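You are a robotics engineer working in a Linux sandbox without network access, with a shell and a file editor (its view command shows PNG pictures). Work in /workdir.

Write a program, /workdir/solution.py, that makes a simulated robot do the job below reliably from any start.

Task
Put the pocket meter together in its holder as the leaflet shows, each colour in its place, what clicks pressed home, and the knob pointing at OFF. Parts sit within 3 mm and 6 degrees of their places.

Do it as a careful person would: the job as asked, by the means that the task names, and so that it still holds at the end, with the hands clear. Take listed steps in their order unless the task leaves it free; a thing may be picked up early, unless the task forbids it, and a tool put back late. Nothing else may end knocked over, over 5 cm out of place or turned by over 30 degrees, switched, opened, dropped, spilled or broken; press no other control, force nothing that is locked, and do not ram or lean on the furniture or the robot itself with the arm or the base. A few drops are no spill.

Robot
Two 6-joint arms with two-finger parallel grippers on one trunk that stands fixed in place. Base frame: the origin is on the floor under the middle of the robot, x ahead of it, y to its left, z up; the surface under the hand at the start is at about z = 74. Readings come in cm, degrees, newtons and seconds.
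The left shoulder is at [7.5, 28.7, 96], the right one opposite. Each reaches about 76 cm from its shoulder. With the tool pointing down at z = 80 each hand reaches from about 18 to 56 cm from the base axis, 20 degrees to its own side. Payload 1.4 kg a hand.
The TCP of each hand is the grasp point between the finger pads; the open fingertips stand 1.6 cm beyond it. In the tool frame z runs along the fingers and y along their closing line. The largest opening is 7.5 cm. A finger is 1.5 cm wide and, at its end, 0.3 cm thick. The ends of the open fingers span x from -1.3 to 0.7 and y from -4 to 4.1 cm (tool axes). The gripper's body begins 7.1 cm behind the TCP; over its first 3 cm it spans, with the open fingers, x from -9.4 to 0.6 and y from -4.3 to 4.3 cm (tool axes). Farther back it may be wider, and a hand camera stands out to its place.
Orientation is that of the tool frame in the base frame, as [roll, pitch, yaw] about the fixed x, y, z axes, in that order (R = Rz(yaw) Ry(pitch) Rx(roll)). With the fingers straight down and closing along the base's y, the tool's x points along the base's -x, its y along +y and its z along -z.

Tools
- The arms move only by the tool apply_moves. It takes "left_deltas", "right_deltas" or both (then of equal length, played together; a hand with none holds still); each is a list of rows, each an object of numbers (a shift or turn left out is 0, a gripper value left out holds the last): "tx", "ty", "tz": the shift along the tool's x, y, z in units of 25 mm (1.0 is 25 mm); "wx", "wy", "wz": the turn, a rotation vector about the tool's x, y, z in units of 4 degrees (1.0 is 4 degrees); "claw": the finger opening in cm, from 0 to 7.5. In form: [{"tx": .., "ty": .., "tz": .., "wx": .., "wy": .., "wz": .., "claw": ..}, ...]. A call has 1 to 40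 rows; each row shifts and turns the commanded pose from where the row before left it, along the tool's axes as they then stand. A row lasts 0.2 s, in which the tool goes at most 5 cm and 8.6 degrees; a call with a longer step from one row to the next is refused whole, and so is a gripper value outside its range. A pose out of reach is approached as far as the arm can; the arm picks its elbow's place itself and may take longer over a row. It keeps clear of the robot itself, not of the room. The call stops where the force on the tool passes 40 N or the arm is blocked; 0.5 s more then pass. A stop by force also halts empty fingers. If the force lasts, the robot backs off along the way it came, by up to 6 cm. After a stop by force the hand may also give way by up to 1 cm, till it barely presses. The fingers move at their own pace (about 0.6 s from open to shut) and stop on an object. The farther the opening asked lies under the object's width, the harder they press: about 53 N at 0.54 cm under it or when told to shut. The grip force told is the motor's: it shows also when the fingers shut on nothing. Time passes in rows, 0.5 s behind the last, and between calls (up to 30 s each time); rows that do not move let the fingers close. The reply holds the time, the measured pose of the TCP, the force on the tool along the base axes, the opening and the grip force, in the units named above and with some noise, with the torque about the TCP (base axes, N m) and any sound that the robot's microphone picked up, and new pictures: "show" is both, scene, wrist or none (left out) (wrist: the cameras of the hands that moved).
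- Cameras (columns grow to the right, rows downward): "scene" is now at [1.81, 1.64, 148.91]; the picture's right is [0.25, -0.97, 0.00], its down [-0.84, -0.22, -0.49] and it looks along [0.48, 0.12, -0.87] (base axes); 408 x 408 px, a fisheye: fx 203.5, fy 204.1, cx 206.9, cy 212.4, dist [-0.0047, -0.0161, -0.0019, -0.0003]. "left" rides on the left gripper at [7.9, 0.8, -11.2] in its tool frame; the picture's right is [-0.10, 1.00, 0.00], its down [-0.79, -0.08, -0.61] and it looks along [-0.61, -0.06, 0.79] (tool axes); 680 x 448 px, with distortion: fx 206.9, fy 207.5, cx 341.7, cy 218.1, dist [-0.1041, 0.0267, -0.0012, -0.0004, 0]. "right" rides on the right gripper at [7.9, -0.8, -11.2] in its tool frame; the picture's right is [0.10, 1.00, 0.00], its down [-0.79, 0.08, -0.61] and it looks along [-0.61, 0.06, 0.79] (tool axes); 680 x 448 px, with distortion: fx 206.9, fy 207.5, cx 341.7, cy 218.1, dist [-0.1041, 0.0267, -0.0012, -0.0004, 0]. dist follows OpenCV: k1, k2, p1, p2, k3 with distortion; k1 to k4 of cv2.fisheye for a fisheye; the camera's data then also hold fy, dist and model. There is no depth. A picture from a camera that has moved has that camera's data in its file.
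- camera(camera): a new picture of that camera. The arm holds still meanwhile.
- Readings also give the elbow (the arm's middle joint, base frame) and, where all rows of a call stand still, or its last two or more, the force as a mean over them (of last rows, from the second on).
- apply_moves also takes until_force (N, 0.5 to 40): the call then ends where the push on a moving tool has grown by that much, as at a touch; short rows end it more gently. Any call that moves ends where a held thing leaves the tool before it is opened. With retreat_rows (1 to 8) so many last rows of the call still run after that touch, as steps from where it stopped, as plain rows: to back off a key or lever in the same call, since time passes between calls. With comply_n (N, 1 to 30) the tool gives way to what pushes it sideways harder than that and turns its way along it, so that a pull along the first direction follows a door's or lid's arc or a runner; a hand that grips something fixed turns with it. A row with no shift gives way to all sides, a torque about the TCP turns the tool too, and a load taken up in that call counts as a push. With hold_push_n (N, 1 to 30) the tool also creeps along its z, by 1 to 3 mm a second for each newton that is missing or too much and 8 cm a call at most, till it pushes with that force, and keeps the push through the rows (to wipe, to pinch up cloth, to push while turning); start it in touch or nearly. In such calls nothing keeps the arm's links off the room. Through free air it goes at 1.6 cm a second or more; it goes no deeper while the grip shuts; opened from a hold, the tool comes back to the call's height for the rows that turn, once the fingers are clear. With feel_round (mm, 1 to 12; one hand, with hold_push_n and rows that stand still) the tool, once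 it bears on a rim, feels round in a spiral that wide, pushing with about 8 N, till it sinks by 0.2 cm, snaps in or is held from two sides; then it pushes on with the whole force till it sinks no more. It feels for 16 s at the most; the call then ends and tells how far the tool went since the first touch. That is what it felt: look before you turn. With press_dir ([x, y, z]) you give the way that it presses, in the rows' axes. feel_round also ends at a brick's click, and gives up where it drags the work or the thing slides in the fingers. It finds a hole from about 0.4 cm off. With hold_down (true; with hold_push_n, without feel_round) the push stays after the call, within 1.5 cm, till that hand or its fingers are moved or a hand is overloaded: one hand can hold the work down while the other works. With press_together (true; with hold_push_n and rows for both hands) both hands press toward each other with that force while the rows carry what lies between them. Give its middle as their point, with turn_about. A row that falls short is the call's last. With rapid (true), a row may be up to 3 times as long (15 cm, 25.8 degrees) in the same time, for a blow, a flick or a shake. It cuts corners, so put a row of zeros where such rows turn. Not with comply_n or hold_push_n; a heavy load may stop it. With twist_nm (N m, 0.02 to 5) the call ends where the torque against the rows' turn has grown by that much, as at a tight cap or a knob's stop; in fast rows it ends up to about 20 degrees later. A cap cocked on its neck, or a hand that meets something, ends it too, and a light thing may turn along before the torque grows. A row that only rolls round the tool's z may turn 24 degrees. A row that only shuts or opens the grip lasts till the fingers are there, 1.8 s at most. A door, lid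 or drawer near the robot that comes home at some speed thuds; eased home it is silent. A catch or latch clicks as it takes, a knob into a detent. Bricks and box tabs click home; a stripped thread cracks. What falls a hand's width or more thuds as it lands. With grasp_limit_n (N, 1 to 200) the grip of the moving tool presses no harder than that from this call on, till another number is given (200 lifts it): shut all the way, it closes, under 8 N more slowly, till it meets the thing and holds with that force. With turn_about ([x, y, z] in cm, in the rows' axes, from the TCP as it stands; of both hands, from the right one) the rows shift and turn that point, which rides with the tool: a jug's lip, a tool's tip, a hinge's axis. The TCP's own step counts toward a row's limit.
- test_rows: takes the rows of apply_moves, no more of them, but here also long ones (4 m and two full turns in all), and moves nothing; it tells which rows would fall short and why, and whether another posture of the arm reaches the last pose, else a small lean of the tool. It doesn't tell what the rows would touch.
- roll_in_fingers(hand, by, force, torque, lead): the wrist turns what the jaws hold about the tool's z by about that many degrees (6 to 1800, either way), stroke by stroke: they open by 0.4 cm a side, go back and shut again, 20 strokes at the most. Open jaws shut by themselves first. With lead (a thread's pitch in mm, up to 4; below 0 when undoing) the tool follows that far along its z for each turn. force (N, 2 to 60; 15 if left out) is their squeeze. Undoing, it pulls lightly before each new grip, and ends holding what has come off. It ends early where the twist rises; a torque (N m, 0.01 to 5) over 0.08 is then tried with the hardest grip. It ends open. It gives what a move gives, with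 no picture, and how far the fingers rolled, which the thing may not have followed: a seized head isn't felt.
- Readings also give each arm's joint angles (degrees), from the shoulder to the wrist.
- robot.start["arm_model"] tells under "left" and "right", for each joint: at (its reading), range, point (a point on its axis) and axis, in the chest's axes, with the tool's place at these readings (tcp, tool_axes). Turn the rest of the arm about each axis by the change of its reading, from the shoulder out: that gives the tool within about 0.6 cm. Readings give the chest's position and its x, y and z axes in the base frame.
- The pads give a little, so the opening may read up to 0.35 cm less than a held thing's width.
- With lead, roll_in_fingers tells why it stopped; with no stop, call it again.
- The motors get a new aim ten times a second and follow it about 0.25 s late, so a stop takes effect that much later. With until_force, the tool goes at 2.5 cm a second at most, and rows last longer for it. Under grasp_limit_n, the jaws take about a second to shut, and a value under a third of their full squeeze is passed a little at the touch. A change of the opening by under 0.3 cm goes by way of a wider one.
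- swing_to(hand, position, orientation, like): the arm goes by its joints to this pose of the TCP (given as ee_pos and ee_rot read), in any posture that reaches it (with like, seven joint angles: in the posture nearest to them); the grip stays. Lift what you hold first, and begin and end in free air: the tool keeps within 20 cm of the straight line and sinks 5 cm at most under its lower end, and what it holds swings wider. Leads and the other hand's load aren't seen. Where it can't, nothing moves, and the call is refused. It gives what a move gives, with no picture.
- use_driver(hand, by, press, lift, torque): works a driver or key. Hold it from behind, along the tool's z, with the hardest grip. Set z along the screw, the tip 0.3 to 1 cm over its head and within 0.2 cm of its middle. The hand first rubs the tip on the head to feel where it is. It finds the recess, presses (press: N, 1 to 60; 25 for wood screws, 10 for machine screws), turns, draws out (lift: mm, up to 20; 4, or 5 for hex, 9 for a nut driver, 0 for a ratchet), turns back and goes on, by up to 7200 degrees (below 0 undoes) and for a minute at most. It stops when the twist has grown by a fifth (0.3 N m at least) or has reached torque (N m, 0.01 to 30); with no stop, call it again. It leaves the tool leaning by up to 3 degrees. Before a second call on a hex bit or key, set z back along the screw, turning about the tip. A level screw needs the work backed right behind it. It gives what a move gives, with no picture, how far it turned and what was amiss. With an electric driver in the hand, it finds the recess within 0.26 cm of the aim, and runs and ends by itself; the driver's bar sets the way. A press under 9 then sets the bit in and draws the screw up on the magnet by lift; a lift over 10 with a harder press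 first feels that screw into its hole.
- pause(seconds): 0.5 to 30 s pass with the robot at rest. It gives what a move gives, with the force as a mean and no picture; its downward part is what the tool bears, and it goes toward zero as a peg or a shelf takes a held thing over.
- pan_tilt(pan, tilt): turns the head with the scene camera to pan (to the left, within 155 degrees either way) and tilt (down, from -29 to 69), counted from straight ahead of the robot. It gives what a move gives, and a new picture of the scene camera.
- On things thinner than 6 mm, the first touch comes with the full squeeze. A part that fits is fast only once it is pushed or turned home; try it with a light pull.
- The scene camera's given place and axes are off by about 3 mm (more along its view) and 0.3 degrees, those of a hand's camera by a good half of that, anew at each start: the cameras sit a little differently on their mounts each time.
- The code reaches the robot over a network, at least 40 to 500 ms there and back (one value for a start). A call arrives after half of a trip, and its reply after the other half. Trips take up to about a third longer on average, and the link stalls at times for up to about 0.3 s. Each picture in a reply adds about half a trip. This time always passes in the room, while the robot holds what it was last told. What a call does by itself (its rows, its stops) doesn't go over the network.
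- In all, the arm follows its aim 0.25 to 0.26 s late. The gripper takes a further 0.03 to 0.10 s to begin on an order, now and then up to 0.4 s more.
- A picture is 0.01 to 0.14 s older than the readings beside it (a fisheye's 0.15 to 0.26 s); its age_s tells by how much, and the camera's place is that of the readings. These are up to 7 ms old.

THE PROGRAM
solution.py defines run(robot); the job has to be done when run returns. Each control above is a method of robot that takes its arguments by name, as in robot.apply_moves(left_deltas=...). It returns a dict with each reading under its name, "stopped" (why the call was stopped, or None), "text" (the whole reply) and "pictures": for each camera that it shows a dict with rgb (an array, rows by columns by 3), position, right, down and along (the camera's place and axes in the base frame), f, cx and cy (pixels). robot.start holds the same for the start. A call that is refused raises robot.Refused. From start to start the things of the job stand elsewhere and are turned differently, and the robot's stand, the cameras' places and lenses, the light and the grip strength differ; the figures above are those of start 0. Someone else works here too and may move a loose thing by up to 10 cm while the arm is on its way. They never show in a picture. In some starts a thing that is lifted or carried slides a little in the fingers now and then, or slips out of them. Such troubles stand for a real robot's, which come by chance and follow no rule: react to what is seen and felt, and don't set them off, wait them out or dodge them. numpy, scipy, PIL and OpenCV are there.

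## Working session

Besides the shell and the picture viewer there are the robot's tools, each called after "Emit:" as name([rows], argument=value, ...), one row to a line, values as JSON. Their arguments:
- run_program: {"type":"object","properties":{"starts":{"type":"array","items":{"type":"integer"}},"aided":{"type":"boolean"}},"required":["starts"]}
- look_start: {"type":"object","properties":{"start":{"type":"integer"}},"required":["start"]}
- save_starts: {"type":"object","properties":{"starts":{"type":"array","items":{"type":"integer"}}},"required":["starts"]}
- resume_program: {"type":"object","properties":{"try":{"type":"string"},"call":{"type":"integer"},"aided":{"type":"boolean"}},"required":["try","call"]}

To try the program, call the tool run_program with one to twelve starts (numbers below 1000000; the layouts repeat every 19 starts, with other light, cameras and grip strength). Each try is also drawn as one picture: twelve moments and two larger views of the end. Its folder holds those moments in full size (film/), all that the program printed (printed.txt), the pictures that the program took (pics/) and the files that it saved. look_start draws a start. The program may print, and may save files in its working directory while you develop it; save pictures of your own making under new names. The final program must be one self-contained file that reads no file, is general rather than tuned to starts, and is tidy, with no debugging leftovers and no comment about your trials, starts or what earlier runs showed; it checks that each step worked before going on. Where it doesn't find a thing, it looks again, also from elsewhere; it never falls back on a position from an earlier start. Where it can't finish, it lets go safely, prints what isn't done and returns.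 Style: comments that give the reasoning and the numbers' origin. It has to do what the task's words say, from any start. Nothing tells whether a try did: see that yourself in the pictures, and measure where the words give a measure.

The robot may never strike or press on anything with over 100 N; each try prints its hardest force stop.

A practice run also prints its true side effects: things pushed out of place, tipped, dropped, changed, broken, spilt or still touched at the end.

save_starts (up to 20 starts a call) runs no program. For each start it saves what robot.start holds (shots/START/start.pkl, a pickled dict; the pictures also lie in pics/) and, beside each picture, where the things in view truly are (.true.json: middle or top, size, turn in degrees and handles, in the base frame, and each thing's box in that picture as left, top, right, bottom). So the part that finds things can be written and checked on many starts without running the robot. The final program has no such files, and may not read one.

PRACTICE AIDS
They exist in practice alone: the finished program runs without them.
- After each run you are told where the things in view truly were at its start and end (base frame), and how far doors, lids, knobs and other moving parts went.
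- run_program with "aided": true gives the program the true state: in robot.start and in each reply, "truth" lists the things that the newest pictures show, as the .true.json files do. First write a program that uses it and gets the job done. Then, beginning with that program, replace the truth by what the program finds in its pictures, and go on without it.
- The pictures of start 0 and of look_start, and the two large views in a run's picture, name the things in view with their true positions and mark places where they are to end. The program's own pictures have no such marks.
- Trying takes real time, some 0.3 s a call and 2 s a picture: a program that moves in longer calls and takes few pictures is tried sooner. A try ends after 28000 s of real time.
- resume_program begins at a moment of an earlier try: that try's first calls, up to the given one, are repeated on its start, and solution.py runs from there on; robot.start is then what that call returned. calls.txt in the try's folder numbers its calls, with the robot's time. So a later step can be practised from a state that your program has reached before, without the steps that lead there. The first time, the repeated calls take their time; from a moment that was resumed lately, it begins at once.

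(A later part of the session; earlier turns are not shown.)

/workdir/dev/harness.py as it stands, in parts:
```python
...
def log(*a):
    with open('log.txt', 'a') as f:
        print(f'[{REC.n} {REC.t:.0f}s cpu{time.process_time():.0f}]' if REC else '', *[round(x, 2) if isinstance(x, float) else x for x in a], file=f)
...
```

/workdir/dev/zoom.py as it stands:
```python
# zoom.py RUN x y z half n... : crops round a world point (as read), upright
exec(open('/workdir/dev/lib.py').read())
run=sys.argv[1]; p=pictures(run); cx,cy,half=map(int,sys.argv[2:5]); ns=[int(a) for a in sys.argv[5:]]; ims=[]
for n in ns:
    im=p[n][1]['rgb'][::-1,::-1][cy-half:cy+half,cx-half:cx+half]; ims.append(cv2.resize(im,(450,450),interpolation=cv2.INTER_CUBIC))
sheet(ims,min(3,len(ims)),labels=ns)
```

```bash
cd /workdir && cat src/f_bench.py
```

```text
# ---------------------------------------------------------------- what lies where

LYING = (0.3, 0.3, 0.02, 0.3, 0.3, 10)                  # doubt about a new pose on a known support
LEANING = (0.3, 0.3, 0.1, 2.5, 2.5, 10)                 # and on an uneven one
CREEP = np.diag(np.square((0.01, 0.01, 0.001, 0.01, 0.01, 0.1)))       # added between two pictures


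class Failure(Exception):
    """A step can't be done."""


def upright_turns(name):
    period = 15 if name in ROUND else 180 if name in TWO_WAY else 360
    return [flat(0, 0, 0, yaw) for yaw in range(0, period, 15)]


def heights(bodies, points, sense=1):
    """The top of the bodies over points, or (sense -1) their underside; infinite beside them."""
    eye = np.r_[points.mean(0)[:2], TABLE + sense * 3000]
    rays = np.c_[points[:, :2], np.full(len(points), TABLE)] - eye
    rays /= np.linalg.norm(rays, axis=1)[:, None]
    return eye[2] + rays[:, 2] * cast(bodies, eye, rays)[0]


def underside(shape, T):
    steps = np.arange(-shape.radius, shape.radius, max(0.15, shape.radius / 25))
    points = apply(T, shape.middle) + np.stack(np.meshgrid(steps, steps, [0]), -1).reshape(-1, 3)
    points[:, 2] = heights([(shape, T)], points, -1)
    return points[np.isfinite(points[:, 2])]


def lift_to_rest(shape, T, bodies):
    """By how much a shape must rise to rest on the bodies; it takes the lowest place within 2 mm."""
    points = underside(shape, T)
    return min((heights(bodies, points + (x, y, 0)).clip(TABLE) - points[:, 2]).max()
               for x in (-0.2, 0, 0.2) for y in (-0.2, 0, 0.2))


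def tip_to_rest(shape, T, bodies):
    """A pose tipped as weight tips the shape on the bodies: till it lies on that facet of their
    convex hull which is under its middle."""
    points, middle = underside(shape, T), apply(T, shape.middle)
    points[:, 2] = heights(bodies, points).clip(TABLE) - points[:, 2]
    facets = ConvexHull(np.vstack([points, np.r_[middle[:2], points[:, 2].min() - 1]])).equations
    facets = facets[facets[:, 2] > 0.5]
    normal = facets[np.argmax((facets[:, :2] @ middle[:2] + facets[:, 3]) / facets[:, 2]), :3]
    return pose(middle, np.degrees(np.cross(normal, DOWN))) @ pose(-middle) @ T


class Bench:
    """The things on the table. Its frame is the base frame as the scene camera places the holder."""

    def __init__(self):
        self.things = {'table': Thing('table', flat(40, 0, TABLE))}

    def __getitem__(self, name):
        return self.things[name]

    def but(self, *names):
        return [thing for name, thing in self.things.items() if name not in names and not thing.missed]

    def find_furniture(self, view, name, centre, reach):
        """Holder, parts boards and leaflet stand on the table and roughly face the robot."""
        shape, others = SHAPES[name], self.but(name)
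        turns = [flat(0, 0, 0, yaw) for yaw in range(-30, 31, 6)]
        for merit, T in hunt(view, bodies_of(others), shape, turns, np.r_[centre[:2], TABLE + shape.middle[2]], reach)[:1]:
            thing = Thing(name, T, (1, 1, 1e-3, 1e-3, 1e-3, 5))
            adjust(view, [thing], others, rounds=((4, 3), (2, 2)))
            log('furniture', name, merit, thing.score, thing.T[:3, 3], yaw_of(thing.T))  #DBG
            if thing.score > 0.4:
                # The scene camera is good to some 3 mm and a degree between neighbouring things.
                thing.spread = np.diag(np.square((0.3, 0.3, 1e-3, 1e-3, 1e-3, 1.5)))
                self.things[name] = thing

    def furnish(self, view):
        """Enters the furniture that a picture of the scene camera shows; tells whether that is all."""
        view.balance(bodies_of(self.but()), np.array([40, 20, TABLE]))
        if 'holder' not in self.things:
            self.find_furniture(view, 'holder', np.array([45, 8]), 22)
        if 'holder' in self.things:
            holder = self['holder']
            holder.spread, self['table'].T = 1e-6 * np.eye(6), holder.T
            # The parts boards lie to the holder's right and left, and the leaflet stands behind it.
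            for name, side, reach in (('mat', (-3, -17, 0), 12), ('tray', (-3, 17, 0), 12), ('leaflet', (29, 4, 0), 20)):
                if name not in self.things:
                    self.find_furniture(view, name, apply(holder.T, side), reach)
        return all(name in self.things for name in FURNITURE + ('leaflet',))

    def trust(self, name):
        return self[name].trust if name in self.things and not self[name].missed else 0.0

    def seated(self, name):
        return name in self.things and self[name].seated

    def clearance(self, points):
        """How far some points keep from all things, at least."""
        return min((apply(inv(thing.T), points) @ thing.shape.hull[:, :3].T + thing.shape.hull[:, 3]).max(1).min()
                   for thing in self.things.values())

    def loose(self):
        return [thing for thing in self.but() if thing.name in ON_MAT + ON_TRAY and not thing.seated]

    def set_down(self, view, name, T, tipping=False):
        """Moves a pose along the line of sight until the part rests on what stands fast."""
        shape = SHAPES[name]
        fast = bodies_of(self.but(name, *[thing.name for thing in self.loose()]))
        T = tip_to_rest(shape, T, fast) if tipping else T
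        for _ in range(3):
            sight = apply(T, shape.middle) - view.T[:3, 3]
            T = pose(sight * lift_to_rest(shape, T, fast) / sight[2]) @ T
        return T

    def recall(self, view, name):
        """Whether a part that was given up for lost shows at its last place after all."""
        if name not in self.things:
            return False
        thing = Thing(name, self[name].T, (0.2, 0.2, 0.05, 1, 1, 5))
        adjust(view, [thing], self.but(name), rounds=((5, 3), (2, 2)))
        log('recall', name, thing.score, thing.points, gap(thing.T, self[name].T))  #DBG
        if thing.proof() > 0.6:
            thing.trust, self.things[name] = 1.0, thing
        return thing.proof() > 0.6

    def find(self, view, name, centre, reach):
        """Searches a picture for a part within reach of a point on the table, and enters it."""
        shape, others = SHAPES[name], self.but(name)
        loose = bodies_of([thing for thing in self.loose() if thing.name != name])
        home = self['tray' if name in ON_TRAY else 'mat']
        found = []
        for merit, T in hunt(view, bodies_of(others), shape, upright_turns(name), np.r_[centre[:2], home.T[2, 3] + 0.8 + shape.middle[2]], reach):
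            # Off its own parts board a find has to be twice as clear.
            at_home = (np.abs(apply(inv(home.T), T[:3, 3])) < home.shape.size / 2)[:2].all()
            found.append((merit if at_home else merit / 2, T))
        tried = []
        for merit, T in sorted(found, key=lambda entry: -entry[0])[:20]:
            if len(tried) == 5 or merit < 0.55 * max([m for m, _ in tried], default=0):
                break
            T = self.set_down(view, name, T)
            sight = apply(T, shape.middle) - view.T[:3, 3]
            if cast(loose, view.T[:3, 3], sight[None] / norm(sight))[2][0] < 0 \
                    and all(norm(gap(T, t.T)[:2]) > 0.6 or abs(gap(T, t.T)[5]) > 25 for _, t in tried):
                tried.append((merit, Thing(name, T, LYING)))
                # Half a step between two turns puts the ends of a long part some 10 px off.
                adjust(view, [tried[-1][1]], others, rounds=((12, 8),) * (name in ON_TRAY) + ((4, 3), (2, 2)))
        if not tried:
            log('find', name, 'nothing')  #DBG
            return False
        merit, best = max(tried, key=lambda entry: entry[1].proof() + entry[0])
        best = self.settle(view, best)
        log('find', name, 'merit', merit, 'score', best.score, best.points, best.T[:3, 3], yaw_of(best.T), tilt_of(best.T), np.round([(m, t.score) for m, t in tried], 2).tolist())  #DBG
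        best.trust = best.proof() + merit
        if best.proof() < 0.5 or best.trust < max(0.8, self.trust(name)):
            return False
        self.things[name] = best
        return True

    def settle(self, view, best):
        """Tries whether a part leans on something, or lies the other way round."""
        name, others, thing = best.name, self.but(best.name), best
        if name == 'knob' and best.points > 60 and best.score < 0.65:
            best = thing = self.toppled(view, best)
        if name in ON_MAT and name not in FUSES and best.points > 60 and (best.score < 0.7 or tilt_of(best.T) > 3):
            for reaches in ((6, 4), (4, 3), (3, 2)):
                thing = Thing(name, self.set_down(view, name, thing.T, tipping=True), LEANING)
                adjust(view, [thing], others, rounds=(reaches,))
            log('  tipped', name, best.score, thing.score, tilt_of(thing.T), rotvec(thing.T @ flat(0, 0, 0, -yaw_of(thing.T))), apply(thing.T, thing.shape.middle))  #DBG
            if thing.score > best.score + (0.1 if tilt_of(best.T) < 3 else -0.1):
                best = thing
        if name not in ROUND + TWO_WAY:
            flipped = best.T @ flat(*2 * best.shape.middle[:2], 0, 180)
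            around = apply(best.T, best.shape.points)
            if misfit(view, bodies_of(others) + [(best.shape, flipped)], around) < misfit(view, bodies_of(others + [best]), around):
                best = Thing(name, flipped, LYING if tilt_of(flipped) < 3 else LEANING)
                adjust(view, [best], others, rounds=((4, 3), (2, 2)))
        return best

    def toppled(self, view, knob):
        """Outside its ring the knob may tip any way from its stem onto its skirt, which is by 30 degrees."""
        others, tried = self.but('knob'), []
        turns = [flat(0, 0, 0, way) @ pose(turn=(0, 30, 0)) @ flat(0, 0, 0, yaw) for way in range(0, 360, 30) for yaw in range(0, 360, 15)]
        for _, T in hunt(view, bodies_of(others), knob.shape, turns, apply(knob.T, knob.shape.middle), 0.8):
            if len(tried) < 10 and all(norm(gap(T, thing.T)[3:]) > 20 for thing in tried):
                tried.append(Thing('knob', self.set_down(view, 'knob', T), (0.3, 0.3, 0.15, 8, 8, 10)))
                adjust(view, tried[-1:], others, rounds=((6, 4), (4, 3), (2, 2)))
        log('  toppled', [(round(t.score, 2), round(tilt_of(t.T))) for t in tried])  #DBG
        return max([thing for thing in tried if thing.score > knob.score + 0.1], key=lambda thing: thing.score, default=knob)

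    def align(self, view):
        """Coarse: moves the view so that the furniture appears where it stands."""
        best, start = (-1, view.T), view.T
        for name in sorted(FURNITURE, key=lambda name: norm(self[name].T[:3, 3] - start[:3, 3]))[:2]:
            view.T, thing = start, self[name]
            for _, T in hunt(view, bodies_of([self['table']]), thing.shape, [flat(0, 0, 0, yaw_of(thing.T) + a) for a in range(-12, 13, 4)],
                             apply(thing.T, thing.shape.middle), 7)[:1]:
                view.T = thing.T @ inv(T) @ start
                copies = [Thing(name, self[name].T, (0.2, 0.2, 1e-3, 1e-3, 1e-3, 1)) for name in FURNITURE]
                adjust(view, copies, self.but(*FURNITURE), (view.T, np.diag(np.square((2, 2, 2, 4, 4, 4)))), ((12, 8), (5, 3)))
                best = max(best, (mean_score(copies), view.T), key=lambda entry: entry[0])
        view.T = best[1]

    def look(self, arm, push=0):
        """Takes a picture with a hand's camera and corrects the arm and the things in view. A push
        bends the arm by about 0.25 mm a newton, which it must not learn."""
        view = arm.picture()
        view.T, spread = camera = raised(view.T, 0.025 * push), view.spread + bool(push) * np.diag(np.square(2 * REST))
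        view.balance(bodies_of(self.but()), apply(arm.place(), (0, 0, 4)) * (1, 1, 0) + (0, 0, TABLE))
        near = [thing for thing in self.but('table', 'leaflet')
                if norm(thing.T[:3, 3] - view.T[:3, 3]) < 24 + 2 * thing.shape.radius]
        # How far the picture may lie from what is expected, in pixels at 20 cm.
        doubt = view.focal[0] * np.sqrt(np.trace(spread[:3, :3]) / 400 + np.radians(1) ** 2 * np.trace(spread[3:, 3:]))
        fits = []
        for coarse in (doubt > 10, doubt <= 10):
            view.T, copies = camera[0], [copy.copy(thing) for thing in near]
            for thing in copies:
                thing.spread = thing.spread + CREEP * (thing.name != 'holder')
            if coarse:
                self.align(view)
            adjust(view, copies, self.but(*[thing.name for thing in near]), camera,
                   ((9, 6), (4, 3), (2, 2)) if doubt > 3 else ((5, 3), (2, 2)))
            fits.append((mean_score([thing for thing in copies if thing.name in FURNITURE or thing.seated]), view.T, view.spread, copies))
            log('look', arm.side, 'doubt', doubt, 'score', fits[-1][0], 'off', gap(view.T @ inv(arm.mount), camera[0] @ inv(arm.mount)), {t.name: (round(t.score, 2), t.points) for t in copies if t.score < 0.55 and t.points > 9})  #DBG
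            if fits[-1][0] > 0.62:      # a right fit shows three quarters of the edges or so
                break
        score, view.T, view.spread, copies = max(fits, key=lambda fit: fit[0])
        if score < 0.4:
            return None
        self.things.update({thing.name: thing for thing in copies})
        if not push:
            arm.learn(view)
        for thing in copies:
            if thing.name in ('mat', 'tray') and thing.points > 80 and thing.score < 0.55:
                self.review_support(view, thing)
        self.review(view, [thing for thing in copies if thing.name not in FURNITURE], arm.place()[:3, 3])
        return view

    def review_support(self, view, old):
        """A parts board's edge is easily taken for a neighbour's that runs along a centimetre away."""
        fits = [Thing(old.name, old.T @ pose((x, y, 0)), (0.4, 0.4, 1e-3, 1e-3, 1e-3, 2))
                for x, y in ((0, 0), (0.8, 0), (-0.8, 0), (0, 0.8), (0, -0.8))]
        for thing in fits:
            adjust(view, [thing], self.but(old.name), rounds=((6, 4), (2, 2)))
        best = max(fits, key=lambda thing: thing.score)
        log('support', old.name, old.score, old.points, best.score, best.points, gap(best.T, old.T)[[0, 1, 5]], 'MOVED' * (best.score > max(0.6, old.score + 0.15)))  #DBG
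        if best.score > max(0.6, old.score + 0.15):
            old.T, old.spread = best.T, best.spread + 100 * CREEP

    def review(self, view, things, tcp):
        """Looks for parts that are not where they were: first nudged, then moved by up to 11 cm.
        Under the fingers' shade white looks like grey, so there a part stays unless it shows elsewhere."""
        for old in things:
            if old.score > 0.5 or old.points < max(25, 15 * old.shape.radius):       # a sliver tells nothing
                continue
            if old.seated:
                thing = Thing(old.name, old.T, (0.1, 0.1, 0.2, 2, 2, 2))
                adjust(view, [thing], self.but(old.name), rounds=((5, 3), (2, 2)))
                log('review seated', old.name, old.score, thing.score, gap(thing.T, old.T))  #DBG
                if thing.score > max(0.5, old.score + 0.15):
                    old.T, old.spread = thing.T, thing.spread
                continue
            thing = Thing(old.name, old.T, LYING if tilt_of(old.T) < 3 else LEANING)
            adjust(view, [thing], self.but(old.name), rounds=((7, 4), (3, 2)))
            thing = self.settle(view, thing)
            log('review', old.name, old.score, thing.score, gap(thing.T, old.T))  #DBG
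            if thing.score > max(0.55, old.score + 0.1):
                thing.trust, self.things[old.name] = old.trust, thing
            elif old.score < 0.33:
                old.missed = True
                self.find(view, old.name, old.T[:3, 3], 11)
                old.missed = norm(apply(old.T, old.shape.middle) - tcp) > 4

    def fit_near_hand(self, view, name, T, sigma):
        """Measures a part that may lie in the hand's shadow, which takes about half of the light."""
        fits = [Thing(name, T, sigma), Thing(name, T, sigma)]
        for thing, view.shade in zip(fits, (lambda points: 0.45, None)):
            adjust(view, [thing], self.but(name), rounds=((5, 3), (2, 2)))
        return fits[0] if fits[0].score > fits[1].score + 0.1 else fits[1]

    def fit_load(self, view, arm, sigma):
        """Measures the held part against the camera, with a doubt `sigma` along level axes: x along
        the pads, y across them and z upright. Gives it as a thing in the tool's frame."""
        tool, riders = view.T @ inv(arm.mount), view.riders
        thing = Thing(arm.held.name, tool @ arm.grip)
        level = np.c_[np.cross(tool[:3, 1], DOWN), tool[:3, 1], DOWN]
        axes = block_diag(level, level)
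        thing.spread = axes @ np.diag(np.square(sigma)) @ axes.T
        view.riders = riders[:3]
        # The fingers leave a quarter to a half of the light between them; 3 cm away all is back.
        darkest = min(0.2 + 0.07 * arm.width, 0.45)
        view.shade = lambda points: np.interp(apply(inv(tool), points)[:, 0], (0, 1, 3), (darkest, 0.58, 1))
        adjust(view, [thing], self.but(), rounds=((6, 4), (3, 2), (2,)) if max(sigma) > 3 else ((3, 2), (2,)))
        view.riders, view.shade, thing.T = riders, None, inv(tool) @ thing.T
        return thing


def mean_score(things):
    return sum(thing.score * thing.points for thing in things) / max(sum(thing.points for thing in things), 30)
```

```bash
cd /workdir && cat src/g_plan.py
```

```text
# ---------------------------------------------------------------- where each part belongs, and how it is held

NO_CATCH, LIGHT, STIFF = 0, 12, 22      # N; light catches take at 3 to 7, stiff ones at up to 17


class Part:
    """base, seat: the thing that it goes on, and where on that
    entry: how far above its seat it first meets something that it must fit
    point, depth: its spot between the pads, and how far the fingertips reach below that
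    widths: its width for each yaw of the hand that has faces to grip
    catch: how hard it may be pressed to make it click
    shifts: how far along its faces the fingers may be set
    snags: whether it may hang on a rib or an end stop inside its seat"""

    def __init__(self, base, seat, entry, point, depth, widths, catch, shifts=(0,), snags=False):
        self.base, self.seat, self.entry, self.catch, self.snags = base, pose(seat), entry, catch, snags
        self.point, self.depth, self.widths, self.shifts = point, depth, widths, shifts
        # Any higher under a push, and it is on the rim. Spring clips hold a part up longer than
        # a catch does, and bear a light push nearly as high up as the rim.
        self.mouth = entry * (0.4 if catch and not snags else 0.8)
        self.brim = self.mouth + 0.15 * snags

    def tool(self, yaw, lean, shift):
        """The tool's pose in the part's frame. The more it leans, the nearer the part lies to the
        fingertips' lower corner, so that the pads still cover it."""
        x = 0.008 * lean
        drop = (0.6 - abs(x)) * abs(np.sin(np.radians(lean)))
        z = FINGER[0, 0] - (self.depth - drop) / np.cos(np.radians(lean))
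        return flat(*self.point, yaw) @ hand((shift, 0, 0), 0, lean) @ pose((-x, 0, -z))


def both_ways(wide, long):
    return {0: wide, 90: long, 180: wide, 270: long}


def all_round(diameter):
    return dict.fromkeys(range(0, 360, 15), diameter)


# In the leaflet's order, with its colours and sides.
PARTS = {
    'battery': Part('holder', (-3.0, 0, 0.81), 2.25, (0, 0, 1.25), 0.55, both_ways(4.9, 2.62), STIFF, snags=True),
    'board': Part('holder', (0, 0, 2.62), 0.45, (0.6, 0, 0.7), 0.4, all_round(0.68), NO_CATCH),
    'white fuse': Part('board', (-3.425, 1.3, 0.56), 0.45, (0, 0, 0.31), 0.27, both_ways(0.6, 3.2), STIFF, (0, -0.07, -0.14), snags=True),
    'orange fuse': Part('board', (-3.425, -1.3, 0.56), 0.45, (0, 0, 0.31), 0.27, both_ways(0.6, 3.2), STIFF, (0, -0.07, -0.14), snags=True),
    'white button': Part('board', (6.6, 1.3, 1.0), 0.56, (0, 0, 0.85), 0.45, all_round(1.08), LIGHT),
    'black button': Part('board', (6.6, -1.3, 1.0), 0.56, (0, 0, 0.85), 0.45, all_round(1.08), LIGHT),
    'rotor': Part('board', (0.6, 0, 0.18), 0.95, (0, 0, 0.97), 0.42, all_round(1.55), NO_CATCH),
    'display': Part('board', (4.2, 0, 0.16), 0.35, (0, 0, 0.95), 0.35, both_ways(4.4, 2.4), NO_CATCH),
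    'front shell': Part('holder', (0, 0, 2.8), 0.85, (0, 0, 1.2), 0.6, {0: 6.0, 180: 6.0}, STIFF),
    'knob': Part('front shell', (0.58, 0, 1.15), 0.65, (0, 0, 1.7), 0.42, both_ways(0.9, 2.8), LIGHT),
    'black collar': Part('front shell', (-6.6, 1.3, 1.8), 0.62, (0, 0, 0.65), 0.35, all_round(1.56), LIGHT),
    'red collar': Part('front shell', (-6.6, -1.3, 1.8), 0.62, (0, 0, 0.65), 0.35, all_round(1.56), LIGHT),
}
LEANS = (-24, -18, -12, -6, 0, 8, 16, 24, 30, 36, 41)
TRAVEL = TABLE + 7.5        # the finished meter, the tallest thing in the way, stands 6.1 high
RELAY_COST = 12             # what setting a part down on the way counts for, against cramped grips
MARGINS, MARGIN_COSTS = (0, 0.08, 0.16, 0.24, 0.32), (np.inf, 20, 8, 3, 1, 0)
# The fingers look 1.2 cm wide at their rounded ends, but touch things as if they were 1.4.
FINGER_POINTS = np.array([(x, y, z) for a, b, count in ((0, 1, 14), (1, 2, 8))
                          for z, x0, x1, y0, y1 in np.linspace(FINGER[a], FINGER[b], count)
                          for x in np.linspace(x0 - 0.08, x1 + 0.1, 9) for y in (y0, y1)])
# Edges of the gripper's body, the camera and the wrist.
HAND_POINTS = np.array([(x, s * y, z) for s in np.linspace(-1, 1, 5) for x, y, z in
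                        ((-9.4, 5.0, -6.5), (0.9, 5.0, -6.5), (-9.4, 6.5, -12), (10.5, 3.0, -9.5), (-9.4, 4.5, -22))])


def symmetries(name):
    return range(0, 360, 15 if name in ROUND else 180 if name in TWO_WAY else 360)


def seat_of(bench, name):
    """Where a part belongs, turned as nearly as it may be to how it lies now."""
    seat = bench[PARTS[name].base].T @ PARTS[name].seat
    turn = yaw_of(inv(seat) @ bench[name].T)
    return seat @ flat(0, 0, 0, turn - wrap(turn, symmetries(name).step))


def apart(thing, seat):
    """How far a thing's farthest point lies beside or above its seat; below it, the fault is the picture's."""
    off = apply(thing.T, thing.shape.points) - apply(seat, thing.shape.points)
    return np.linalg.norm(np.maximum(off, (-np.inf, -np.inf, 0)), axis=1).max()


def unseated(bench, name):
    """Whether a part has left its seat; on the rim, one of its edges lies over 4 mm too high."""
    return name in PARTS and apart(bench[name], seat_of(bench, name)) > 0.35


def entered(bench, name):
    """Whether a part that clicks lies past the rim of its seat, so that it only wants pressing."""
    off = gap(inv(seat_of(bench, name)) @ bench[name].T, np.eye(4))
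    within = (0.55 if name in FUSES else 0.35, 0.35)        # a fuse stays in a clip by the length of its cap
    return PARTS[name].catch > 0 and norm(off[:2] / within) < 1 and off[2] < PARTS[name].brim and norm(off[3:]) < 20


def aloft(T, bodies):
    """The tool's pose raised so that hand and load clear all on the table."""
    return raised(T, max(0, TRAVEL - min(apply(T @ own, shape.points)[:, 2].min() for shape, own in bodies)))


def relief(bodies, xs, ys):
    """Heights above the table over a grid."""
    points = np.stack(np.meshgrid(xs, ys, [0], indexing='ij'), -1).reshape(-1, 3)
    return np.maximum(heights(bodies, points) - TABLE, -9).reshape(len(xs), len(ys))


def round_patch(radius):
    return cv2.getStructuringElement(cv2.MORPH_ELLIPSE, (2 * round(radius) + 1,) * 2)


class Site:
    """A pose of a part, and what it costs to have a hand on it there. The surroundings are kept
    as heights along the part's own upright, since that is the way the fingers come and go."""
    CELL, HALF = 0.08, 80

    def __init__(self, bench, name, T, entry=0.0, seat=False):
        self.name, self.part, self.T, self.entry, self.seat = name, PARTS[name], T, entry, seat
        self.bench, self.strains, self.squeezes, self.shunned = bench, {}, {}, []
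        level = flat(0, 0, TABLE) @ inv(T)
        steps = self.CELL * np.arange(-self.HALF, self.HALF + 1)
        top = relief([(thing.shape, level @ thing.T) for thing in bench.things.values() if thing.name != name], steps, steps)
        # The fingertips may touch what the part lies on; from all else they keep a margin.
        self.reliefs = [cv2.dilate(np.where(top > 0.1, top + min(margin, 0.1), top - 0.1), round_patch(margin / self.CELL))
                        for margin in MARGINS]

    def cost(self, arm, grip, *widths):
        """For a grip (yaw, lean, shift), with the fingers at each of some openings."""
        if (arm, grip) not in self.strains:
            self.strains[arm, grip] = self.strain(arm, self.part.tool(*grip)) + 8 * self.shunned.count(grip[:2])
        if np.isinf(self.strains[arm, grip]):
            return np.inf
        for width in widths:
            if (grip, width) not in self.squeezes:
                self.squeezes[grip, width] = self.squeeze(self.part.tool(*grip), width)
        return self.strains[arm, grip] + max(self.squeezes[grip, width] for width in widths)

    def squeeze(self, H, width):
        points = apply(H, np.vstack([(FINGER_POINTS + (0, width / 2, 0)) * (1, side, 1) for side in SIDES]))
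        i, j = (points[:, :2] / self.CELL + self.HALF).round().astype(int).clip(0, 2 * self.HALF).T
        return MARGIN_COSTS[sum((points[:, 2] > top[i, j]).all() for top in self.reliefs)]

    def strain(self, arm, H):
        """An arm likes room to its joints' limits, a bent elbow and a straight wrist. For a hard
        press its command goes some 2 cm down and back, and there it needs room as well."""
        T = self.T @ H
        room = arm.room(T)
        if room < 3:
            return np.inf
        room = min(room, arm.room(aloft(T, [(SHAPES[self.name], inv(H))])) + 2)
        if room < 3 or self.bench.clearance(apply(T, HAND_POINTS)) < 1.0:
            return np.inf
        q = arm.joints(T)
        hemmed = self.seat and self.part.catch == STIFF and arm.room(pose((-2, 0, -2)) @ T) < 0
        return (8 * hemmed + (max(0, 14 - room) / 4) ** 2 + (max(0, 65 - q[2]) / 15) ** 2
                + (q[5] / 70) ** 2 + ((q[4] - 90) / 25) ** 2)


class Plan:
    """The cheapest way for one arm to take a part at one site and to put it down at another,
    where it lies turned against them by `turns`. H is the tool's pose in the part's frame.
    final: the goal is the part's seat; entered: it is in there already and only wants pressing."""
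    final = entered = False

    def __init__(self, arms, source, target, turns=(0, 0)):
        part, self.cost, self.source, self.target = source.part, np.inf, source, target
        for arm, lean, shift in itertools.product(arms, LEANS, part.shifts):
            # At about 12 degrees of lean the wrist stands right over the fingertips.
            own = ((lean - 12) / 12) ** 2 + 3 * abs(shift)
            for yaw, width in part.widths.items():
                grip = ((yaw + turns[0]) % 360, lean, shift)
                taking, spare = min((price + source.cost(arm, grip, width, width + spare), spare)
                                    for spare, price in ((1.0, 0), (0.7, 1), (0.4, 4)))
                if own + taking >= self.cost:
                    continue
                putting, spin = min((target.cost(arm, ((yaw + turns[1] + spin) % 360, lean, shift), width + 0.2), spin)
                                    for spin in symmetries(source.name))
                if own + taking + putting < self.cost:
                    self.cost, self.arm, self.H = own + taking + putting, arm, part.tool(yaw, lean, shift)
                    self.grip, self.spin = grip, flat(0, 0, 0, turns[1] + spin)
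                    self.goal, self.width, self.opening = target.T @ self.spin, width, width + spare
                    self.info = (arm.side, round(self.cost, 1), 'yaw', round(yaw_of(source.T) + yaw) % 360, round(yaw_of(self.goal) + yaw) % 360, 'lean', lean, spare, shift, self.goal[:3, 3].round(1))  #DBG

    def set_aside(self, bench):
        """Makes its goal a level spot that suits the grip as it has come to be, or else the part's old place."""
        choices = [(50, self.source, np.eye(4))]
        for (extra, site), turn in itertools.product(resting_places(bench, self.source.name), range(0, 360, 15)):
            spin = flat(0, 0, 0, turn)
            H = spin @ inv(self.arm.grip)
            choices.append((extra + site.strain(self.arm, H) + site.squeeze(H, self.width + 0.5), site, spin))
        _, self.target, self.spin = min(choices, key=lambda choice: choice[0])
        self.final, self.goal = False, self.target.T @ self.spin


def resting_places(bench, name):
    """Free level spots on the table or the parts boards, first those that both arms reach best,
    as (extra cost, site). The knob stands best in its ring; elsewhere it balances on its stem."""
    cell = 0.25
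    xs, ys = np.arange(26, 56, cell), np.arange(-20, 24, cell)
    top = relief(bodies_of([thing for thing in bench.things.values() if thing.name != name]), xs, ys)
    patch = round_patch((np.hypot(*SHAPES[name].size[:2]) / 2 + 0.7) / cell)
    free = (cv2.dilate(top, patch) - cv2.erode(top, patch) < 0.05) & (top > -0.1) & (top < 0.9)
    spots = []
    for i, j in sorted(np.argwhere(free), key=lambda ij: np.hypot(xs[ij[0]] - 39, 0.7 * ys[ij[1]])):
        if len(spots) < 5 and all(np.hypot(xs[i] - x, ys[j] - y) > 5 for x, y, _ in spots):
            spots.append((xs[i], ys[j], TABLE + top[i, j]))
    places = [(10 * (name == 'knob'), Site(bench, name, pose(spot))) for spot in spots]
    in_ring = bench['mat'].T @ pose((*RING, 0.88))
    if name == 'knob' and all(norm(gap(thing.T, in_ring)[:2]) > thing.shape.radius + 1.5
                              for thing in bench.loose() if thing.name != name):
        places.append((0, Site(bench, name, in_ring, 0.68)))
    return places


def make_plan(bench, arms, name, shunned=()):
    """Straight to the seat if that comes easy; else to a place where the part can be taken anew.
    shunned: the (yaw, lean) of grips that have failed on it."""
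    part = PARTS[name]
    source = Site(bench, name, bench[name].T, 0.7, entered(bench, name))
    source.shunned = shunned
    seat = Site(bench, name, bench[part.base].T @ part.seat, part.entry, True)
    best = Plan(arms, source, source if source.seat else seat)
    # The tilt of a part that leans is known too roughly for a seat, so it is better laid flat first.
    best.final, best.entered, least = True, source.seat, best.cost + 30 * (tilt_of(source.T) > 5)
    if least > RELAY_COST + 2 and name in ON_MAT and not best.entered:
        for extra, place in resting_places(bench, name):
            for turn in range(0, symmetries(name).step, 15):
                first = Plan(arms, source, place, (0, turn))
                if first.cost + extra + RELAY_COST < least:
                    total = first.cost + extra + RELAY_COST + Plan(arms, place, seat, (turn, 0)).cost
                    if total < least:
                        best, least = first, total
    best.total = least  #DBG
    if np.isinf(least):
        raise Failure('no arm can take it from where it lies')
    return best
```

```bash
cd /workdir && echo '{}' > dev/cfg.json && cat > src/doc.txt <<'EOF'
"""Puts the pocket meter together in its holder.

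Every thing on the table has a small model of convex solids. The scene camera finds the holder and
the parts boards; the hand cameras find the parts, by matching the models' colours and edges. Each
such picture also shows where the hand truly is, which the motors' readings miss by several degrees.

Part by part, in the leaflet's order, the program chooses an arm and a grip that suit both the place
where the part lies and its seat, takes the part, measures it in the fingers, lines it up, lowers it
and presses until it clicks. When a step fails, it starts anew from wherever the part then is.
"""
EOF
cat > dev/final.sh <<'EOF'
#!/bin/bash
# final build: no debug lines, no harness
cd /workdir; (cat src/doc.txt; echo; cat src/[a-z]_*.py) | grep -v '#DBG' > ${1:-solution.py}; python -m py_compile ${1:-solution.py} && wc -l ${1:-solution.py}; grep -n 'log(\|DBG\|pickle\|open(' ${1:-solution.py}; python -m pyflakes ${1:-solution.py} 2>/dev/null
EOF
bash dev/final.sh /tmp/final.py; cat dev/harness.py | head -80; cat dev/lg.sh
```

```text
1877 /tmp/final.py


# ---------------------------------------------------------------- development harness
import os, pickle, time, json, sys, traceback
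np.set_printoptions(suppress=True, linewidth=220, precision=2)
cv2.setNumThreads(1)
class Rec:
    """Counts and records the calls."""
    def __init__(s, robot, n=0):
        s.robot, s.start, s.Refused, s.n, s.t = robot, robot.start, robot.Refused, n, 0
        s.f = open('calls.pkl', 'wb'); s.dump('start', {}, robot.start)
    def dump(s, name, kw, r):
        r = dict(r)
        if r.get('pictures'): r['pictures'] = {c: {k: v for k, v in p.items() if k != 'rgb'} for c, p in r['pictures'].items()}
        pickle.dump((s.n, name, kw, r), s.f); s.f.flush()
    def __getattr__(s, name):
        if name.startswith('_'): raise AttributeError(name)
        def call(**kw):
            if s.n > globals().get('CFG', {}).get('maxcalls', 640): raise RuntimeError('too many calls')
            try: r = getattr(s.robot, name)(**kw)
            except s.Refused as e:
                log('REFUSED', name, e); raise
            s.n += 1; s.t = r.get('t', s.t); s.dump(name, kw, r)
            if r.get('stopped'): log('STOPPED', r['stopped'])
            extra = {k: r[k] for k in r if k not in s.start and 'joints allow' not in k and 'mean force' not in k and k != 'stops so far'}
            if extra and name not in ('test_rows', 'camera'): log('EXTRA', extra)
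            return r
        return call
REC = None
def log(*a):
    with open('log.txt', 'a') as f:
        print(f'[{REC.n} {REC.t:.0f}s cpu{time.process_time():.0f}]' if REC else '', *[round(x, 2) if isinstance(x, float) else x for x in a], file=f)
def start_number(): return int(os.getcwd().split('start')[-1].split('_')[0])
#!/bin/bash
# lg.sh run pattern [from call]
grep -E "$2" /workdir/runs/$1*/log.txt | sed -E 's/ cpu[0-9]+//; s/np.float64//g; s/  */ /g; s/\[ /[/g; s/ \]/]/g; s/\b0\.([0-9])/.\1/g' | awk -v f="${3:-0}" '{n=substr($1,2)+0; if(n>=f) print}' | cut -c1-${W:-170}
```

```bash
cd /workdir && ls runs | tail -12; ls runs/036_start186; W=200 dev/lg.sh 036_start186 'PLAN|shut|grip|in |press|height|INTERR|SEAT|BACK|load|find battery|review|recall|CAME' | cut -c1-220 | head -70
```

```text
035_start216
035_start241
035_start255
035_start264
036_start186
036_start214
036_start224
036_start243
036_start249
036_start251
036_start255
036_start264
calls.pkl
calls.txt
film
film.png
log.txt
pics
printed.txt
solution.py
state_battery.pkl
[12 25s] find battery merit .61 score .84 150 [48.52 4.79 74.8] 131.07 .02 [[.61, .84], [.53, .62], [.38, .78], [.34, .26]]
[16 33s] review display .42 .51 [-.1 .02 -0. -.01 -.01 1.68]
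[16 33s] PLAN battery True ('left', (2.5), 'yaw', 41, 270, 'lean', 8, 1.0, 0, array([45.9, 13.2, 74.8]))
[27 56s] shut 2.58 2.62 21.7
[28 56s] grip slip [.14 0. .32 -0. .48 -0.] fit [-.04 -0. -0. -.12 -.07 .09] dz [.17 -.15 .01 -.03 -.05 -.09]
[30 61s] STOPPED stopped in row 9 (left hand): the held thing left the tool; the commanded pose is now the measured one
[30 61s] EXTRA {'stopped in row 9 (left hand)': 'the held thing left the tool; the commanded pose is now the measured one'}
[30 61s] INTERRUPTED battery stopped in row 9 (left hand): the held thing left the tool; the commanded pose is now the measured one
[34 66s] review white fuse .42 .69 [-0. .12 0. 0. 0. -1.47]
[34 66s] recall battery .01 220 [0. -0. 0. 0. 0. -.01]
[34 66s] find battery merit .7 score .51 201 [47.83 5.75 74.8] 128.62 1.31 [[.7, .39], [.54, .35], [.53, .29], [.5, .24], [.42, .16]]
[34 66s] PLAN battery True ('left', (2.2), 'yaw', 39, 270, 'lean', 8, 1.0, 0, array([45.9, 13.2, 74.8]))
[37 72s] review battery .47 .51 [0. .03 0. .02 -.09 -.12]
[37 72s] PLAN battery True ('left', (2.1), 'yaw', 38, 270, 'lean', 8, 1.0, 0, array([45.9, 13.2, 74.8]))
[40 75s] review battery .5 .5 [0. .01 0. .03 -.07 -.14]
[42 78s] review battery .37 .38 [.03 .02 0. -.01 -.03 .14]
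[53 95s] shut 1.64 2.62 21.1
[54 96s] PLAN battery True ('left', (2.7), 'yaw', 38, 270, 'lean', 16, 1.0, 0, array([45.9, 13.2, 74.8]))
[57 99s] review battery .29 .48 [.18 -.23 0. .05 -.06 -.03]
[57 99s] find battery merit .63 score .49 199 [47.66 6.75 74.8] 128.21 .06 [[.63, .49], [.6, .45], [.57, .38], [.5, .18], [.49, .4]]
[59 104s] recall battery .46 197 [.17 -.33 -0. .06 .41 .31]
[59 104s] find battery merit .7 score .5 203 [47.51 6.09 74.8] 128.34 .01 [[.7, .5], [.54, .35], [.49, .3], [.41, .29], [.41, .16]]
[62 117s] review display .48 .48 [.01 -.06 -0. -0. -0. -3.13]
[62 117s] review white fuse .41 .61 [.03 -.11 -0. 0. 0. .87]
[62 117s] recall battery .49 135 [.19 -.21 0. .51 -.37 1.27]
[62 117s] find battery merit .5 score .43 173 [47.16 5.3 74.8] -50.75 .01 [[.5, .43], [.49, .43], [.39, .31], [.36, .27], [.3, .25]]
[64 120s] recall battery .45 148 [.23 -.22 .01 .41 -.49 1.23]
[64 120s] find battery merit .39 score .41 170 [46.85 6.09 74.8] -54.45 .05 [[.39, .41], [.38, .27], [.27, .27], [.23, .27]]
[66 124s] review display .45 .6 [.04 -.26 0. .01 0. .2]
[66 124s] review orange fuse .46 .6 [.04 -.12 -0. -0. 0. -.61]
[66 124s] recall battery .42 194 [.2 -.22 0. .33 -.44 -.01]
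[66 124s] find battery merit .59 score .32 167 [47.69 6.49 74.8] 140.55 .02 [[.62, .28], [.59, .32], [.44, .26], [.44, .2], [.42, .24]]
[69 136s] review orange fuse .32 .58 [.02 .23 -0. -0. -0. -.08]
[69 136s] recall battery .48 190 [-.16 -.01 -.01 -.19 .18 2.86]
[69 136s] find battery merit .7 score .62 183 [47.44 5.81 74.77] 132.02 8.47 [[.7, .51], [.54, .4], [.51, .33], [.47, .23], [.42, .29]]
[69 136s] PLAN battery False ('left', (.7), 'yaw', 312, 285, 'lean', 16, 1.0, 0, array([31.2, 8.5, 74.]))
[72 144s] review battery .41 .52 [-.12 .08 .1 -8.76 -6.85 -2.32]
[77 151s] shut 4.82 4.9 20.4
[78 151s] grip slip [-.06 0. .08 0. -.12 -0.] fit [-.09 .03 -.02 .71 .18 .14] dz [.07 -.04 -0. -.24 .6 -.27]
[81 157s] load .53 [-.01 -0. -0. .02 .01 .09] .67 [-.05 -.01 -.1 .08 -6.03 1.53] SLID
[83 160s] review orange fuse .43 .75 [-.13 .03 -0. -0. -0. -2.13]
[83 160s] load .56 [-.01 0. 0. .02 .03 0.] .56 [-.05 -0. .03 .1 -1.42 .02] 
[84 162s] in [-.02 -.01 .13 -.16 -.13 -0.] [-1.5, -.5, 5.4] 4.82 False
[87 166s] PLAN battery True ('left', (1.6), 'yaw', 14, 270, 'lean', 8, 1.0, 0, array([45.9, 13.2, 74.8]))
[90 172s] review battery .31 .45 [.61 .14 0. -0. -.03 -.32]
[90 172s] find battery merit .29 score .33 200 [30.42 8.27 74.] -75.87 .01 [[.31, .19], [.29, .33], [.27, .21], [.25, .2], [.25, .14]]
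[92 177s] recall battery .4 184 [.51 -.25 .02 .39 .03 .6]
[92 177s] find battery merit .32 score .38 183 [31.68 8.62 74.] 90.77 .03 [[.32, .38], [.31, .26], [.28, .25], [.27, .28], [.22, .22]]
[95 188s] review display .29 .7 [-.12 .37 -0. -.01 -.03 .13]
[95 188s] recall battery .45 187 [.02 .73 .05 -.19 -.1 -1.2]
[95 188s] find battery merit .37 score .45 189 [31.32 9.26 74.] 102.87 .0 [[.37, .45], [.3, .26], [.29, .18], [.28, .26], [.25, .14]]
[97 192s] review display .27 .68 [-.12 -.27 -0. 0. -.01 -.6]
[97 192s] recall battery .39 189 [.32 .75 .06 .04 -.59 -2.09]
[97 192s] find battery merit .2 score .23 182 [30.77 7.92 74.] 15.47 .02 [[.23, .15], [.22, .2], [.22, .17], [.2, .23], [.2, .19]]
[99 196s] review display .36 .53 [.14 .1 0. .01 .01 2.]
[99 196s] review orange fuse .49 .66 [.04 -.04 -0. -0. 0. -1.88]
[99 196s] recall battery .28 121 [-.11 .16 .01 -.17 -.12 .9]
[99 196s] find battery nothing
[102 208s] review orange fuse .49 .59 [-.04 .1 -0. -0. -0. -9.52]
[102 208s] recall battery .0 0 [0. 0. 0. 0. 0. 0.]
[102 208s] find battery nothing
[104 211s] recall battery .52 195 [.39 -.38 .02 1.08 -.3 .31]
[104 211s] find battery merit .32 score .48 203 [31.45 8.93 74.] 103.98 .05 [[.32, .48], [.27, .25], [.27, .3], [.25, .19], [.24, .29]]
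```

```bash
cd /workdir && W=190 dev/lg.sh 036_start224 'PLAN|BIAS|shut|grip| in |press|height|INTERR|SEAT|BACK|CAME|SIDE|RESTORE' 60 | head -70
```

```text
[68 118s] in [-.04 .02 -.08 .13 .47 .26] [-6.8, 3.1, 3.6] .75 False
[69 118s] height .04
[72 122s] SEAT board False .68 527 [.02 .07 .04 -.02 -.08 .06] .67 [.01 .08 .06 .04 .02 .01]
[72 122s] PLAN white fuse True ('left', (5.9), 'yaw', 7, 0, 'lean', 24, 1.0, -.07, array([45.5, 14.8, 77.2]))
[83 139s] shut .48 .6 25.5
[84 139s] grip slip [.05 0. .01 -0. .02 -0.] fit [.01 0. .01 0. -.32 .01] dz [-0. -.03 -.02 -.04 -.28 -.22]
[87 144s] BIAS white fuse [.18 0. 0.]
[92 151s] in [.2 -.08 .38 .03 -.41 .21] [-3.3, 1.4, 5.2] .48 False
[93 153s] press7 [.3 -.12 .27 -.1 -.25 .13] [-.8, .4, 10.5] .48 False
[94 153s] height .44
[102 164s] in [.04 -.03 .39 .08 .34 .13] [-5.0, 2.1, 7.9] .48 False
[103 166s] press7 [-.05 -.05 .21 .03 .64 .06] [-1.4, 1.5, 11.3] .5 False
[104 166s] height .36
[109 174s] in [.1 .01 .36 .25 .89 .14] [-2.6, 1.9, 5.4] .5 False
[110 176s] press7 [-.11 -.01 .22 .18 1.23 .07] [-1.0, 1.1, 10.7] .5 False
[111 176s] height .4
[138 213s] in [.1 0. .3 .51 -.46 .23] [-4.1, 1.6, 6.7] .5 False
[139 215s] press7 [.04 -.01 .2 .41 -.12 .25] [-1.4, .6, 10.6] .5 False
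[140 215s] height .36
[146 225s] in [.31 -.15 .29 .53 -.17 .2] [-5.6, 1.8, 6.1] .5 False
[147 227s] press7 [.23 -.12 .18 .33 .02 .31] [-.7, -1.2, 8.6] .5 False
[148 227s] height .34
[149 229s] press12 [.14 -.1 -.02 .31 .32 .23] [.5, .3, 14.3] .5 False
[150 231s] press17 [.03 -.08 -.1 .36 .58 .2] [-.7, .3, 19.7] .52 False
[151 232s] press22 [-.31 .07 -.39 .63 1.22 .2] [-2.0, .0, 23.5] .52 False
[157 243s] SIDE white fuse 73 .62 [.25 .01 -17.49] False
[157 243s] RESTORE board [.07 .4 .27 4.68 -.47 -.81]
[157 243s] PLAN board True ('left', (.2), 'yaw', 329, 330, 'lean', 16, 1.0, 0, array([48.9, 13.5, 76.6]))
[169 263s] shut .78 .68 29.3
[170 263s] grip slip [-0. -0. .08 -0. -.03 0.] fit [.03 .01 0. -.35 -.03 .3] dz [0. .07 .04 .34 -.18 -.22]
[179 276s] in [.01 .05 .03 -.19 .91 .06] [-3.0, .6, 2.4] .78 False
[180 276s] height .13
[183 280s] SEAT board False .59 524 [.01 .02 .04 -.16 -.01 -.02] .6 [.01 .03 .06 -.26 .1 -.06]
[195 309s] PLAN white fuse True ('left', (4.1), 'yaw', 0, 0, 'lean', 30, 1.0, -.07, array([45.5, 14.8, 77.2]))
[205 322s] shut .54 .6 13.5
[206 322s] grip slip [-.02 -0. -.08 0. -.11 -0.] fit [-.01 0. -0. .04 .15 .05] dz [-.01 .08 -0. .09 .19 -.1]
[207 324s] press7 [-.18 .1 -.24 .26 .63 .01] [.8, -.8, 8.7] .54 False
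[208 326s] press12 [-.28 .12 -.36 .3 .89 -.04] [-1.6, .1, 14.8] .54 False
[209 328s] press17 [-.45 .18 -.54 .46 1.28 -.04] [-1.0, -1.0, 18.8] .54 False
[210 330s] press22 [-.77 .29 -.79 .6 1.82 -.08] [-.6, .6, 23.1] .54 False
[216 340s] SIDE white fuse 72 .53 [.29 -.07 -18.01] False
[216 340s] PLAN white fuse True ('left', (7.2), 'yaw', 0, 0, 'lean', 24, .7, 0, array([45.7, 14.8, 77.2]))
[225 356s] shut .53 .6 14.1
[226 356s] grip slip [-.03 0. .03 0. .29 0.] fit [0. 0. 0. 0. -0. 0.] dz [0. -.09 -.01 -.04 .03 .06]
[227 358s] press7 [.03 -.03 -.31 .05 -17.43 -.35] [-.4, .1, 8.5] .53 False
[228 360s] press12 [-.13 .02 -.5 .15 -17.04 -.43] [-.6, .7, 13.2] .53 False
[229 362s] press17 [-.37 .13 -.74 .26 -16.79 -.45] [-1.3, .1, 18.8] .53 False
[231 365s] press8 [-.31 -.05 -.58 .17 -16.84 -.73] [3.1, 1.4, 13.1] .53 False
[232 367s] press17 [-.36 .01 -.68 .31 -16.75 -.69] [-.7, 1.9, 19.7] .53 False
[234 370s] STOPPED stopped in row 6 (left hand): the arm was blocked (hand on something outside); the commanded pose is now the measured one
[234 370s] EXTRA {'stopped in row 6 (left hand)': 'the arm was blocked (hand on something outside); the commanded pose is now the measured one'}
[234 370s] press8 [.09 -.12 -.25 -.07 -17.96 -.36] [.5, -1.1, 2.2] .53 False
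[235 372s] press17 [-.59 .07 -.83 .39 -16.59 -.77] [.2, .3, 20.1] .53 False
[237 375s] STOPPED stopped in row 6 (left hand): the arm was blocked (hand on something outside); the commanded pose is now the measured one
[237 375s] EXTRA {'stopped in row 6 (left hand)': 'the arm was blocked (hand on something outside); the commanded pose is now the measured one'}
[237 375s] press8 [-0. -.16 -.28 -.21 -18.06 -.47] [1.5, -1.3, .5] .53 False
[238 378s] STOPPED stopped in row 6 (left hand): the arm was blocked (hand on something outside); the commanded pose is now the measured one
[238 378s] EXTRA {'stopped in row 6 (left hand)': 'the arm was blocked (hand on something outside); the commanded pose is now the measured one'}
[238 378s] press17 [.12 -.15 -.25 -.23 -18.48 -.34] [1.1, .4, 3.4] .53 False
[239 380s] STOPPED stopped in row 6 (left hand): the arm was blocked (hand on something outside); the commanded pose is now the measured one
[239 380s] EXTRA {'stopped in row 6 (left hand)': 'the arm was blocked (hand on something outside); the commanded pose is now the measured one'}
[239 380s] press22 [.12 -.15 -.31 -.18 -18.37 -.35] [-.5, .1, 5.1] .53 False
[247 391s] SIDE white fuse 71 .52 [.24 -.07 -18.01] False
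[247 391s] PLAN white fuse True ('left', (13.0), 'yaw', 0, 0, 'lean', 16, .7, 0, array([45.6, 14.8, 77.1]))
[257 408s] shut .57 .6 13.6
[258 408s] grip slip [-.13 0. .03 0. -.08 -0.] fit [0. -0. 0. -0. .04 .01] dz [-.03 -.06 -.01 .26 .03 -.28]
[259 410s] press7 [-.01 -.03 -.28 .18 -17.5 -.48] [1.9, .3, 8.0] .57 False
[260 412s] press12 [-.14 -.01 -.42 .26 -17.15 -.64] [-1.0, .3, 15.3] .57 False
[261 414s] press17 [-.32 .08 -.54 .44 -16.81 -.66] [-.2, -.1, 19.3] .57 False
[263 417s] press8 [-.38 .04 -.49 .38 -16.71 -.84] [5.1, .5, 12.2] .57 False
```

```bash
cd /workdir && export OMP_NUM_THREADS=1 OPENBLAS_NUM_THREADS=1; cat dev/ftime.py; python dev/ftime.py 036_start224 2>&1 | head -60
```

```text
# ftime.py RUN [names] : true state of parts in the meter over time (aided runs)
import glob,sys,pickle
names=sys.argv[2:] or ['white fuse','orange fuse']
for d in sorted(glob.glob(f'/workdir/runs/{sys.argv[1]}*')):
    f=open(d+'/calls.pkl','rb'); out={n:[] for n in names}; last={}
    while True:
        try: n,nm,k,r=pickle.load(f)
        except Exception: break
        tr={t['name']:t for t in r.get('truth') or []} if nm=='camera' else {}
        for name in names:
            if name in tr and 'meter board' in tr:
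                t,b=tr[name],tr['meter board']
                s=f"{t['centre'][0]-b['centre'][0]+3.4:+.1f} {t['foot_top_z'][0]-77:.1f}-{t['foot_top_z'][1]-77:.1f} t{t['tilt']}".replace('0.','.')
                if abs(t['centre'][1]-b['centre'][1])<2 and t['centre'][2]<78.0 and last.get(name)!=t['tilt']: out[name].append(f'{n}:{s}'); last[name]=t['tilt']
    for name in names: print(d.split('start')[1],name[0],' | '.join(out[name]))
224 w 94:+.7 .5-1.2 t5 | 155:+.6 .1-1.8 t21 | 180:+.6 -.1-1.5 t17 | 183:+.7 -.2-1.4 t18 | 206:+.6 -.2-1.5 t19 | 214:+.6 -.2-1.4 t18 | 258:+.6 -.2-1.4 t19 | 275:+.6 -.3-1.4 t27 | 288:+.6 -.3-1.5 t29 | 305:+.6 -.3-1.5 t38 | 320:+.6 -.3-1.5 t39
224 o 
```

```bash
cd /workdir && export OMP_NUM_THREADS=1 OPENBLAS_NUM_THREADS=1; python dev/ftime.py 036 2>&1 | cut -c1-200; python dev/zoom.py 036_start224 340 262 70 84 91 94 104 111 140 148 156
```

```text
186 w 
186 o 
214 w 99:+.2 .4-1.2 t6 | 124:+.0 .1-.9 t5
214 o 124:-.3 .4-1.3 t17 | 131:-.3 .1-1.3 t20 | 152:-.1 .1-.9 t21
224 w 94:+.7 .5-1.2 t5 | 155:+.6 .1-1.8 t21 | 180:+.6 -.1-1.5 t17 | 183:+.7 -.2-1.4 t18 | 206:+.6 -.2-1.5 t19 | 214:+.6 -.2-1.4 t18 | 258:+.6 -.2-1.4 t19 | 275:+.6 -.3-1.4 t27 | 288:+.6 -.3-1.5 t29 | 
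224 o 
243 w 103:+.0 .2-.8 t1
243 o 127:+.2 .4-1.2 t7 | 134:+.2 .1-1.2 t9 | 162:+.0 .1-1.0 t5
249 w 80:-.3 .4-1.2 t4 | 87:-.3 .3-1.2 t6 | 111:+.0 .2-.8 t1
249 o 139:+.0 .3-1.0 t3
251 w 81:-.3 .4-1.2 t7 | 88:-.2 .2-1.2 t8 | 135:+.0 .1-1.0 t5
251 o 156:+.0 .3-1.0 t3
255 w 90:-.2 .5-1.2 t1 | 97:-.3 .1-1.2 t8 | 127:+.0 .2-1.0 t5 | 148:+.0 .2-.8 t0
255 o 176:-.1 .4-1.0 t1 | 181:-.1 .2-.8 t0
264 w 83:+.3 .5-1.2 t5 | 90:+.2 .3-1.2 t7 | 120:-.1 .2-.8 t2
264 o 143:-.2 .5-1.2 t0 | 150:-.2 .2-1.2 t8 | 209:-.1 .1-1.0 t4 | 227:-.1 .2-.8 t1Traceback (most recent call last):
  File "/workdir/dev/zoom.py", line 5, in <module>
    im=p[n][1]['rgb'][::-1,::-1][cy-half:cy+half,cx-half:cx+half]; ims.append(cv2.resize(im,(450,450),interpolation=cv2.INTER_CUBIC))
       ~^^^
KeyError: 156
```

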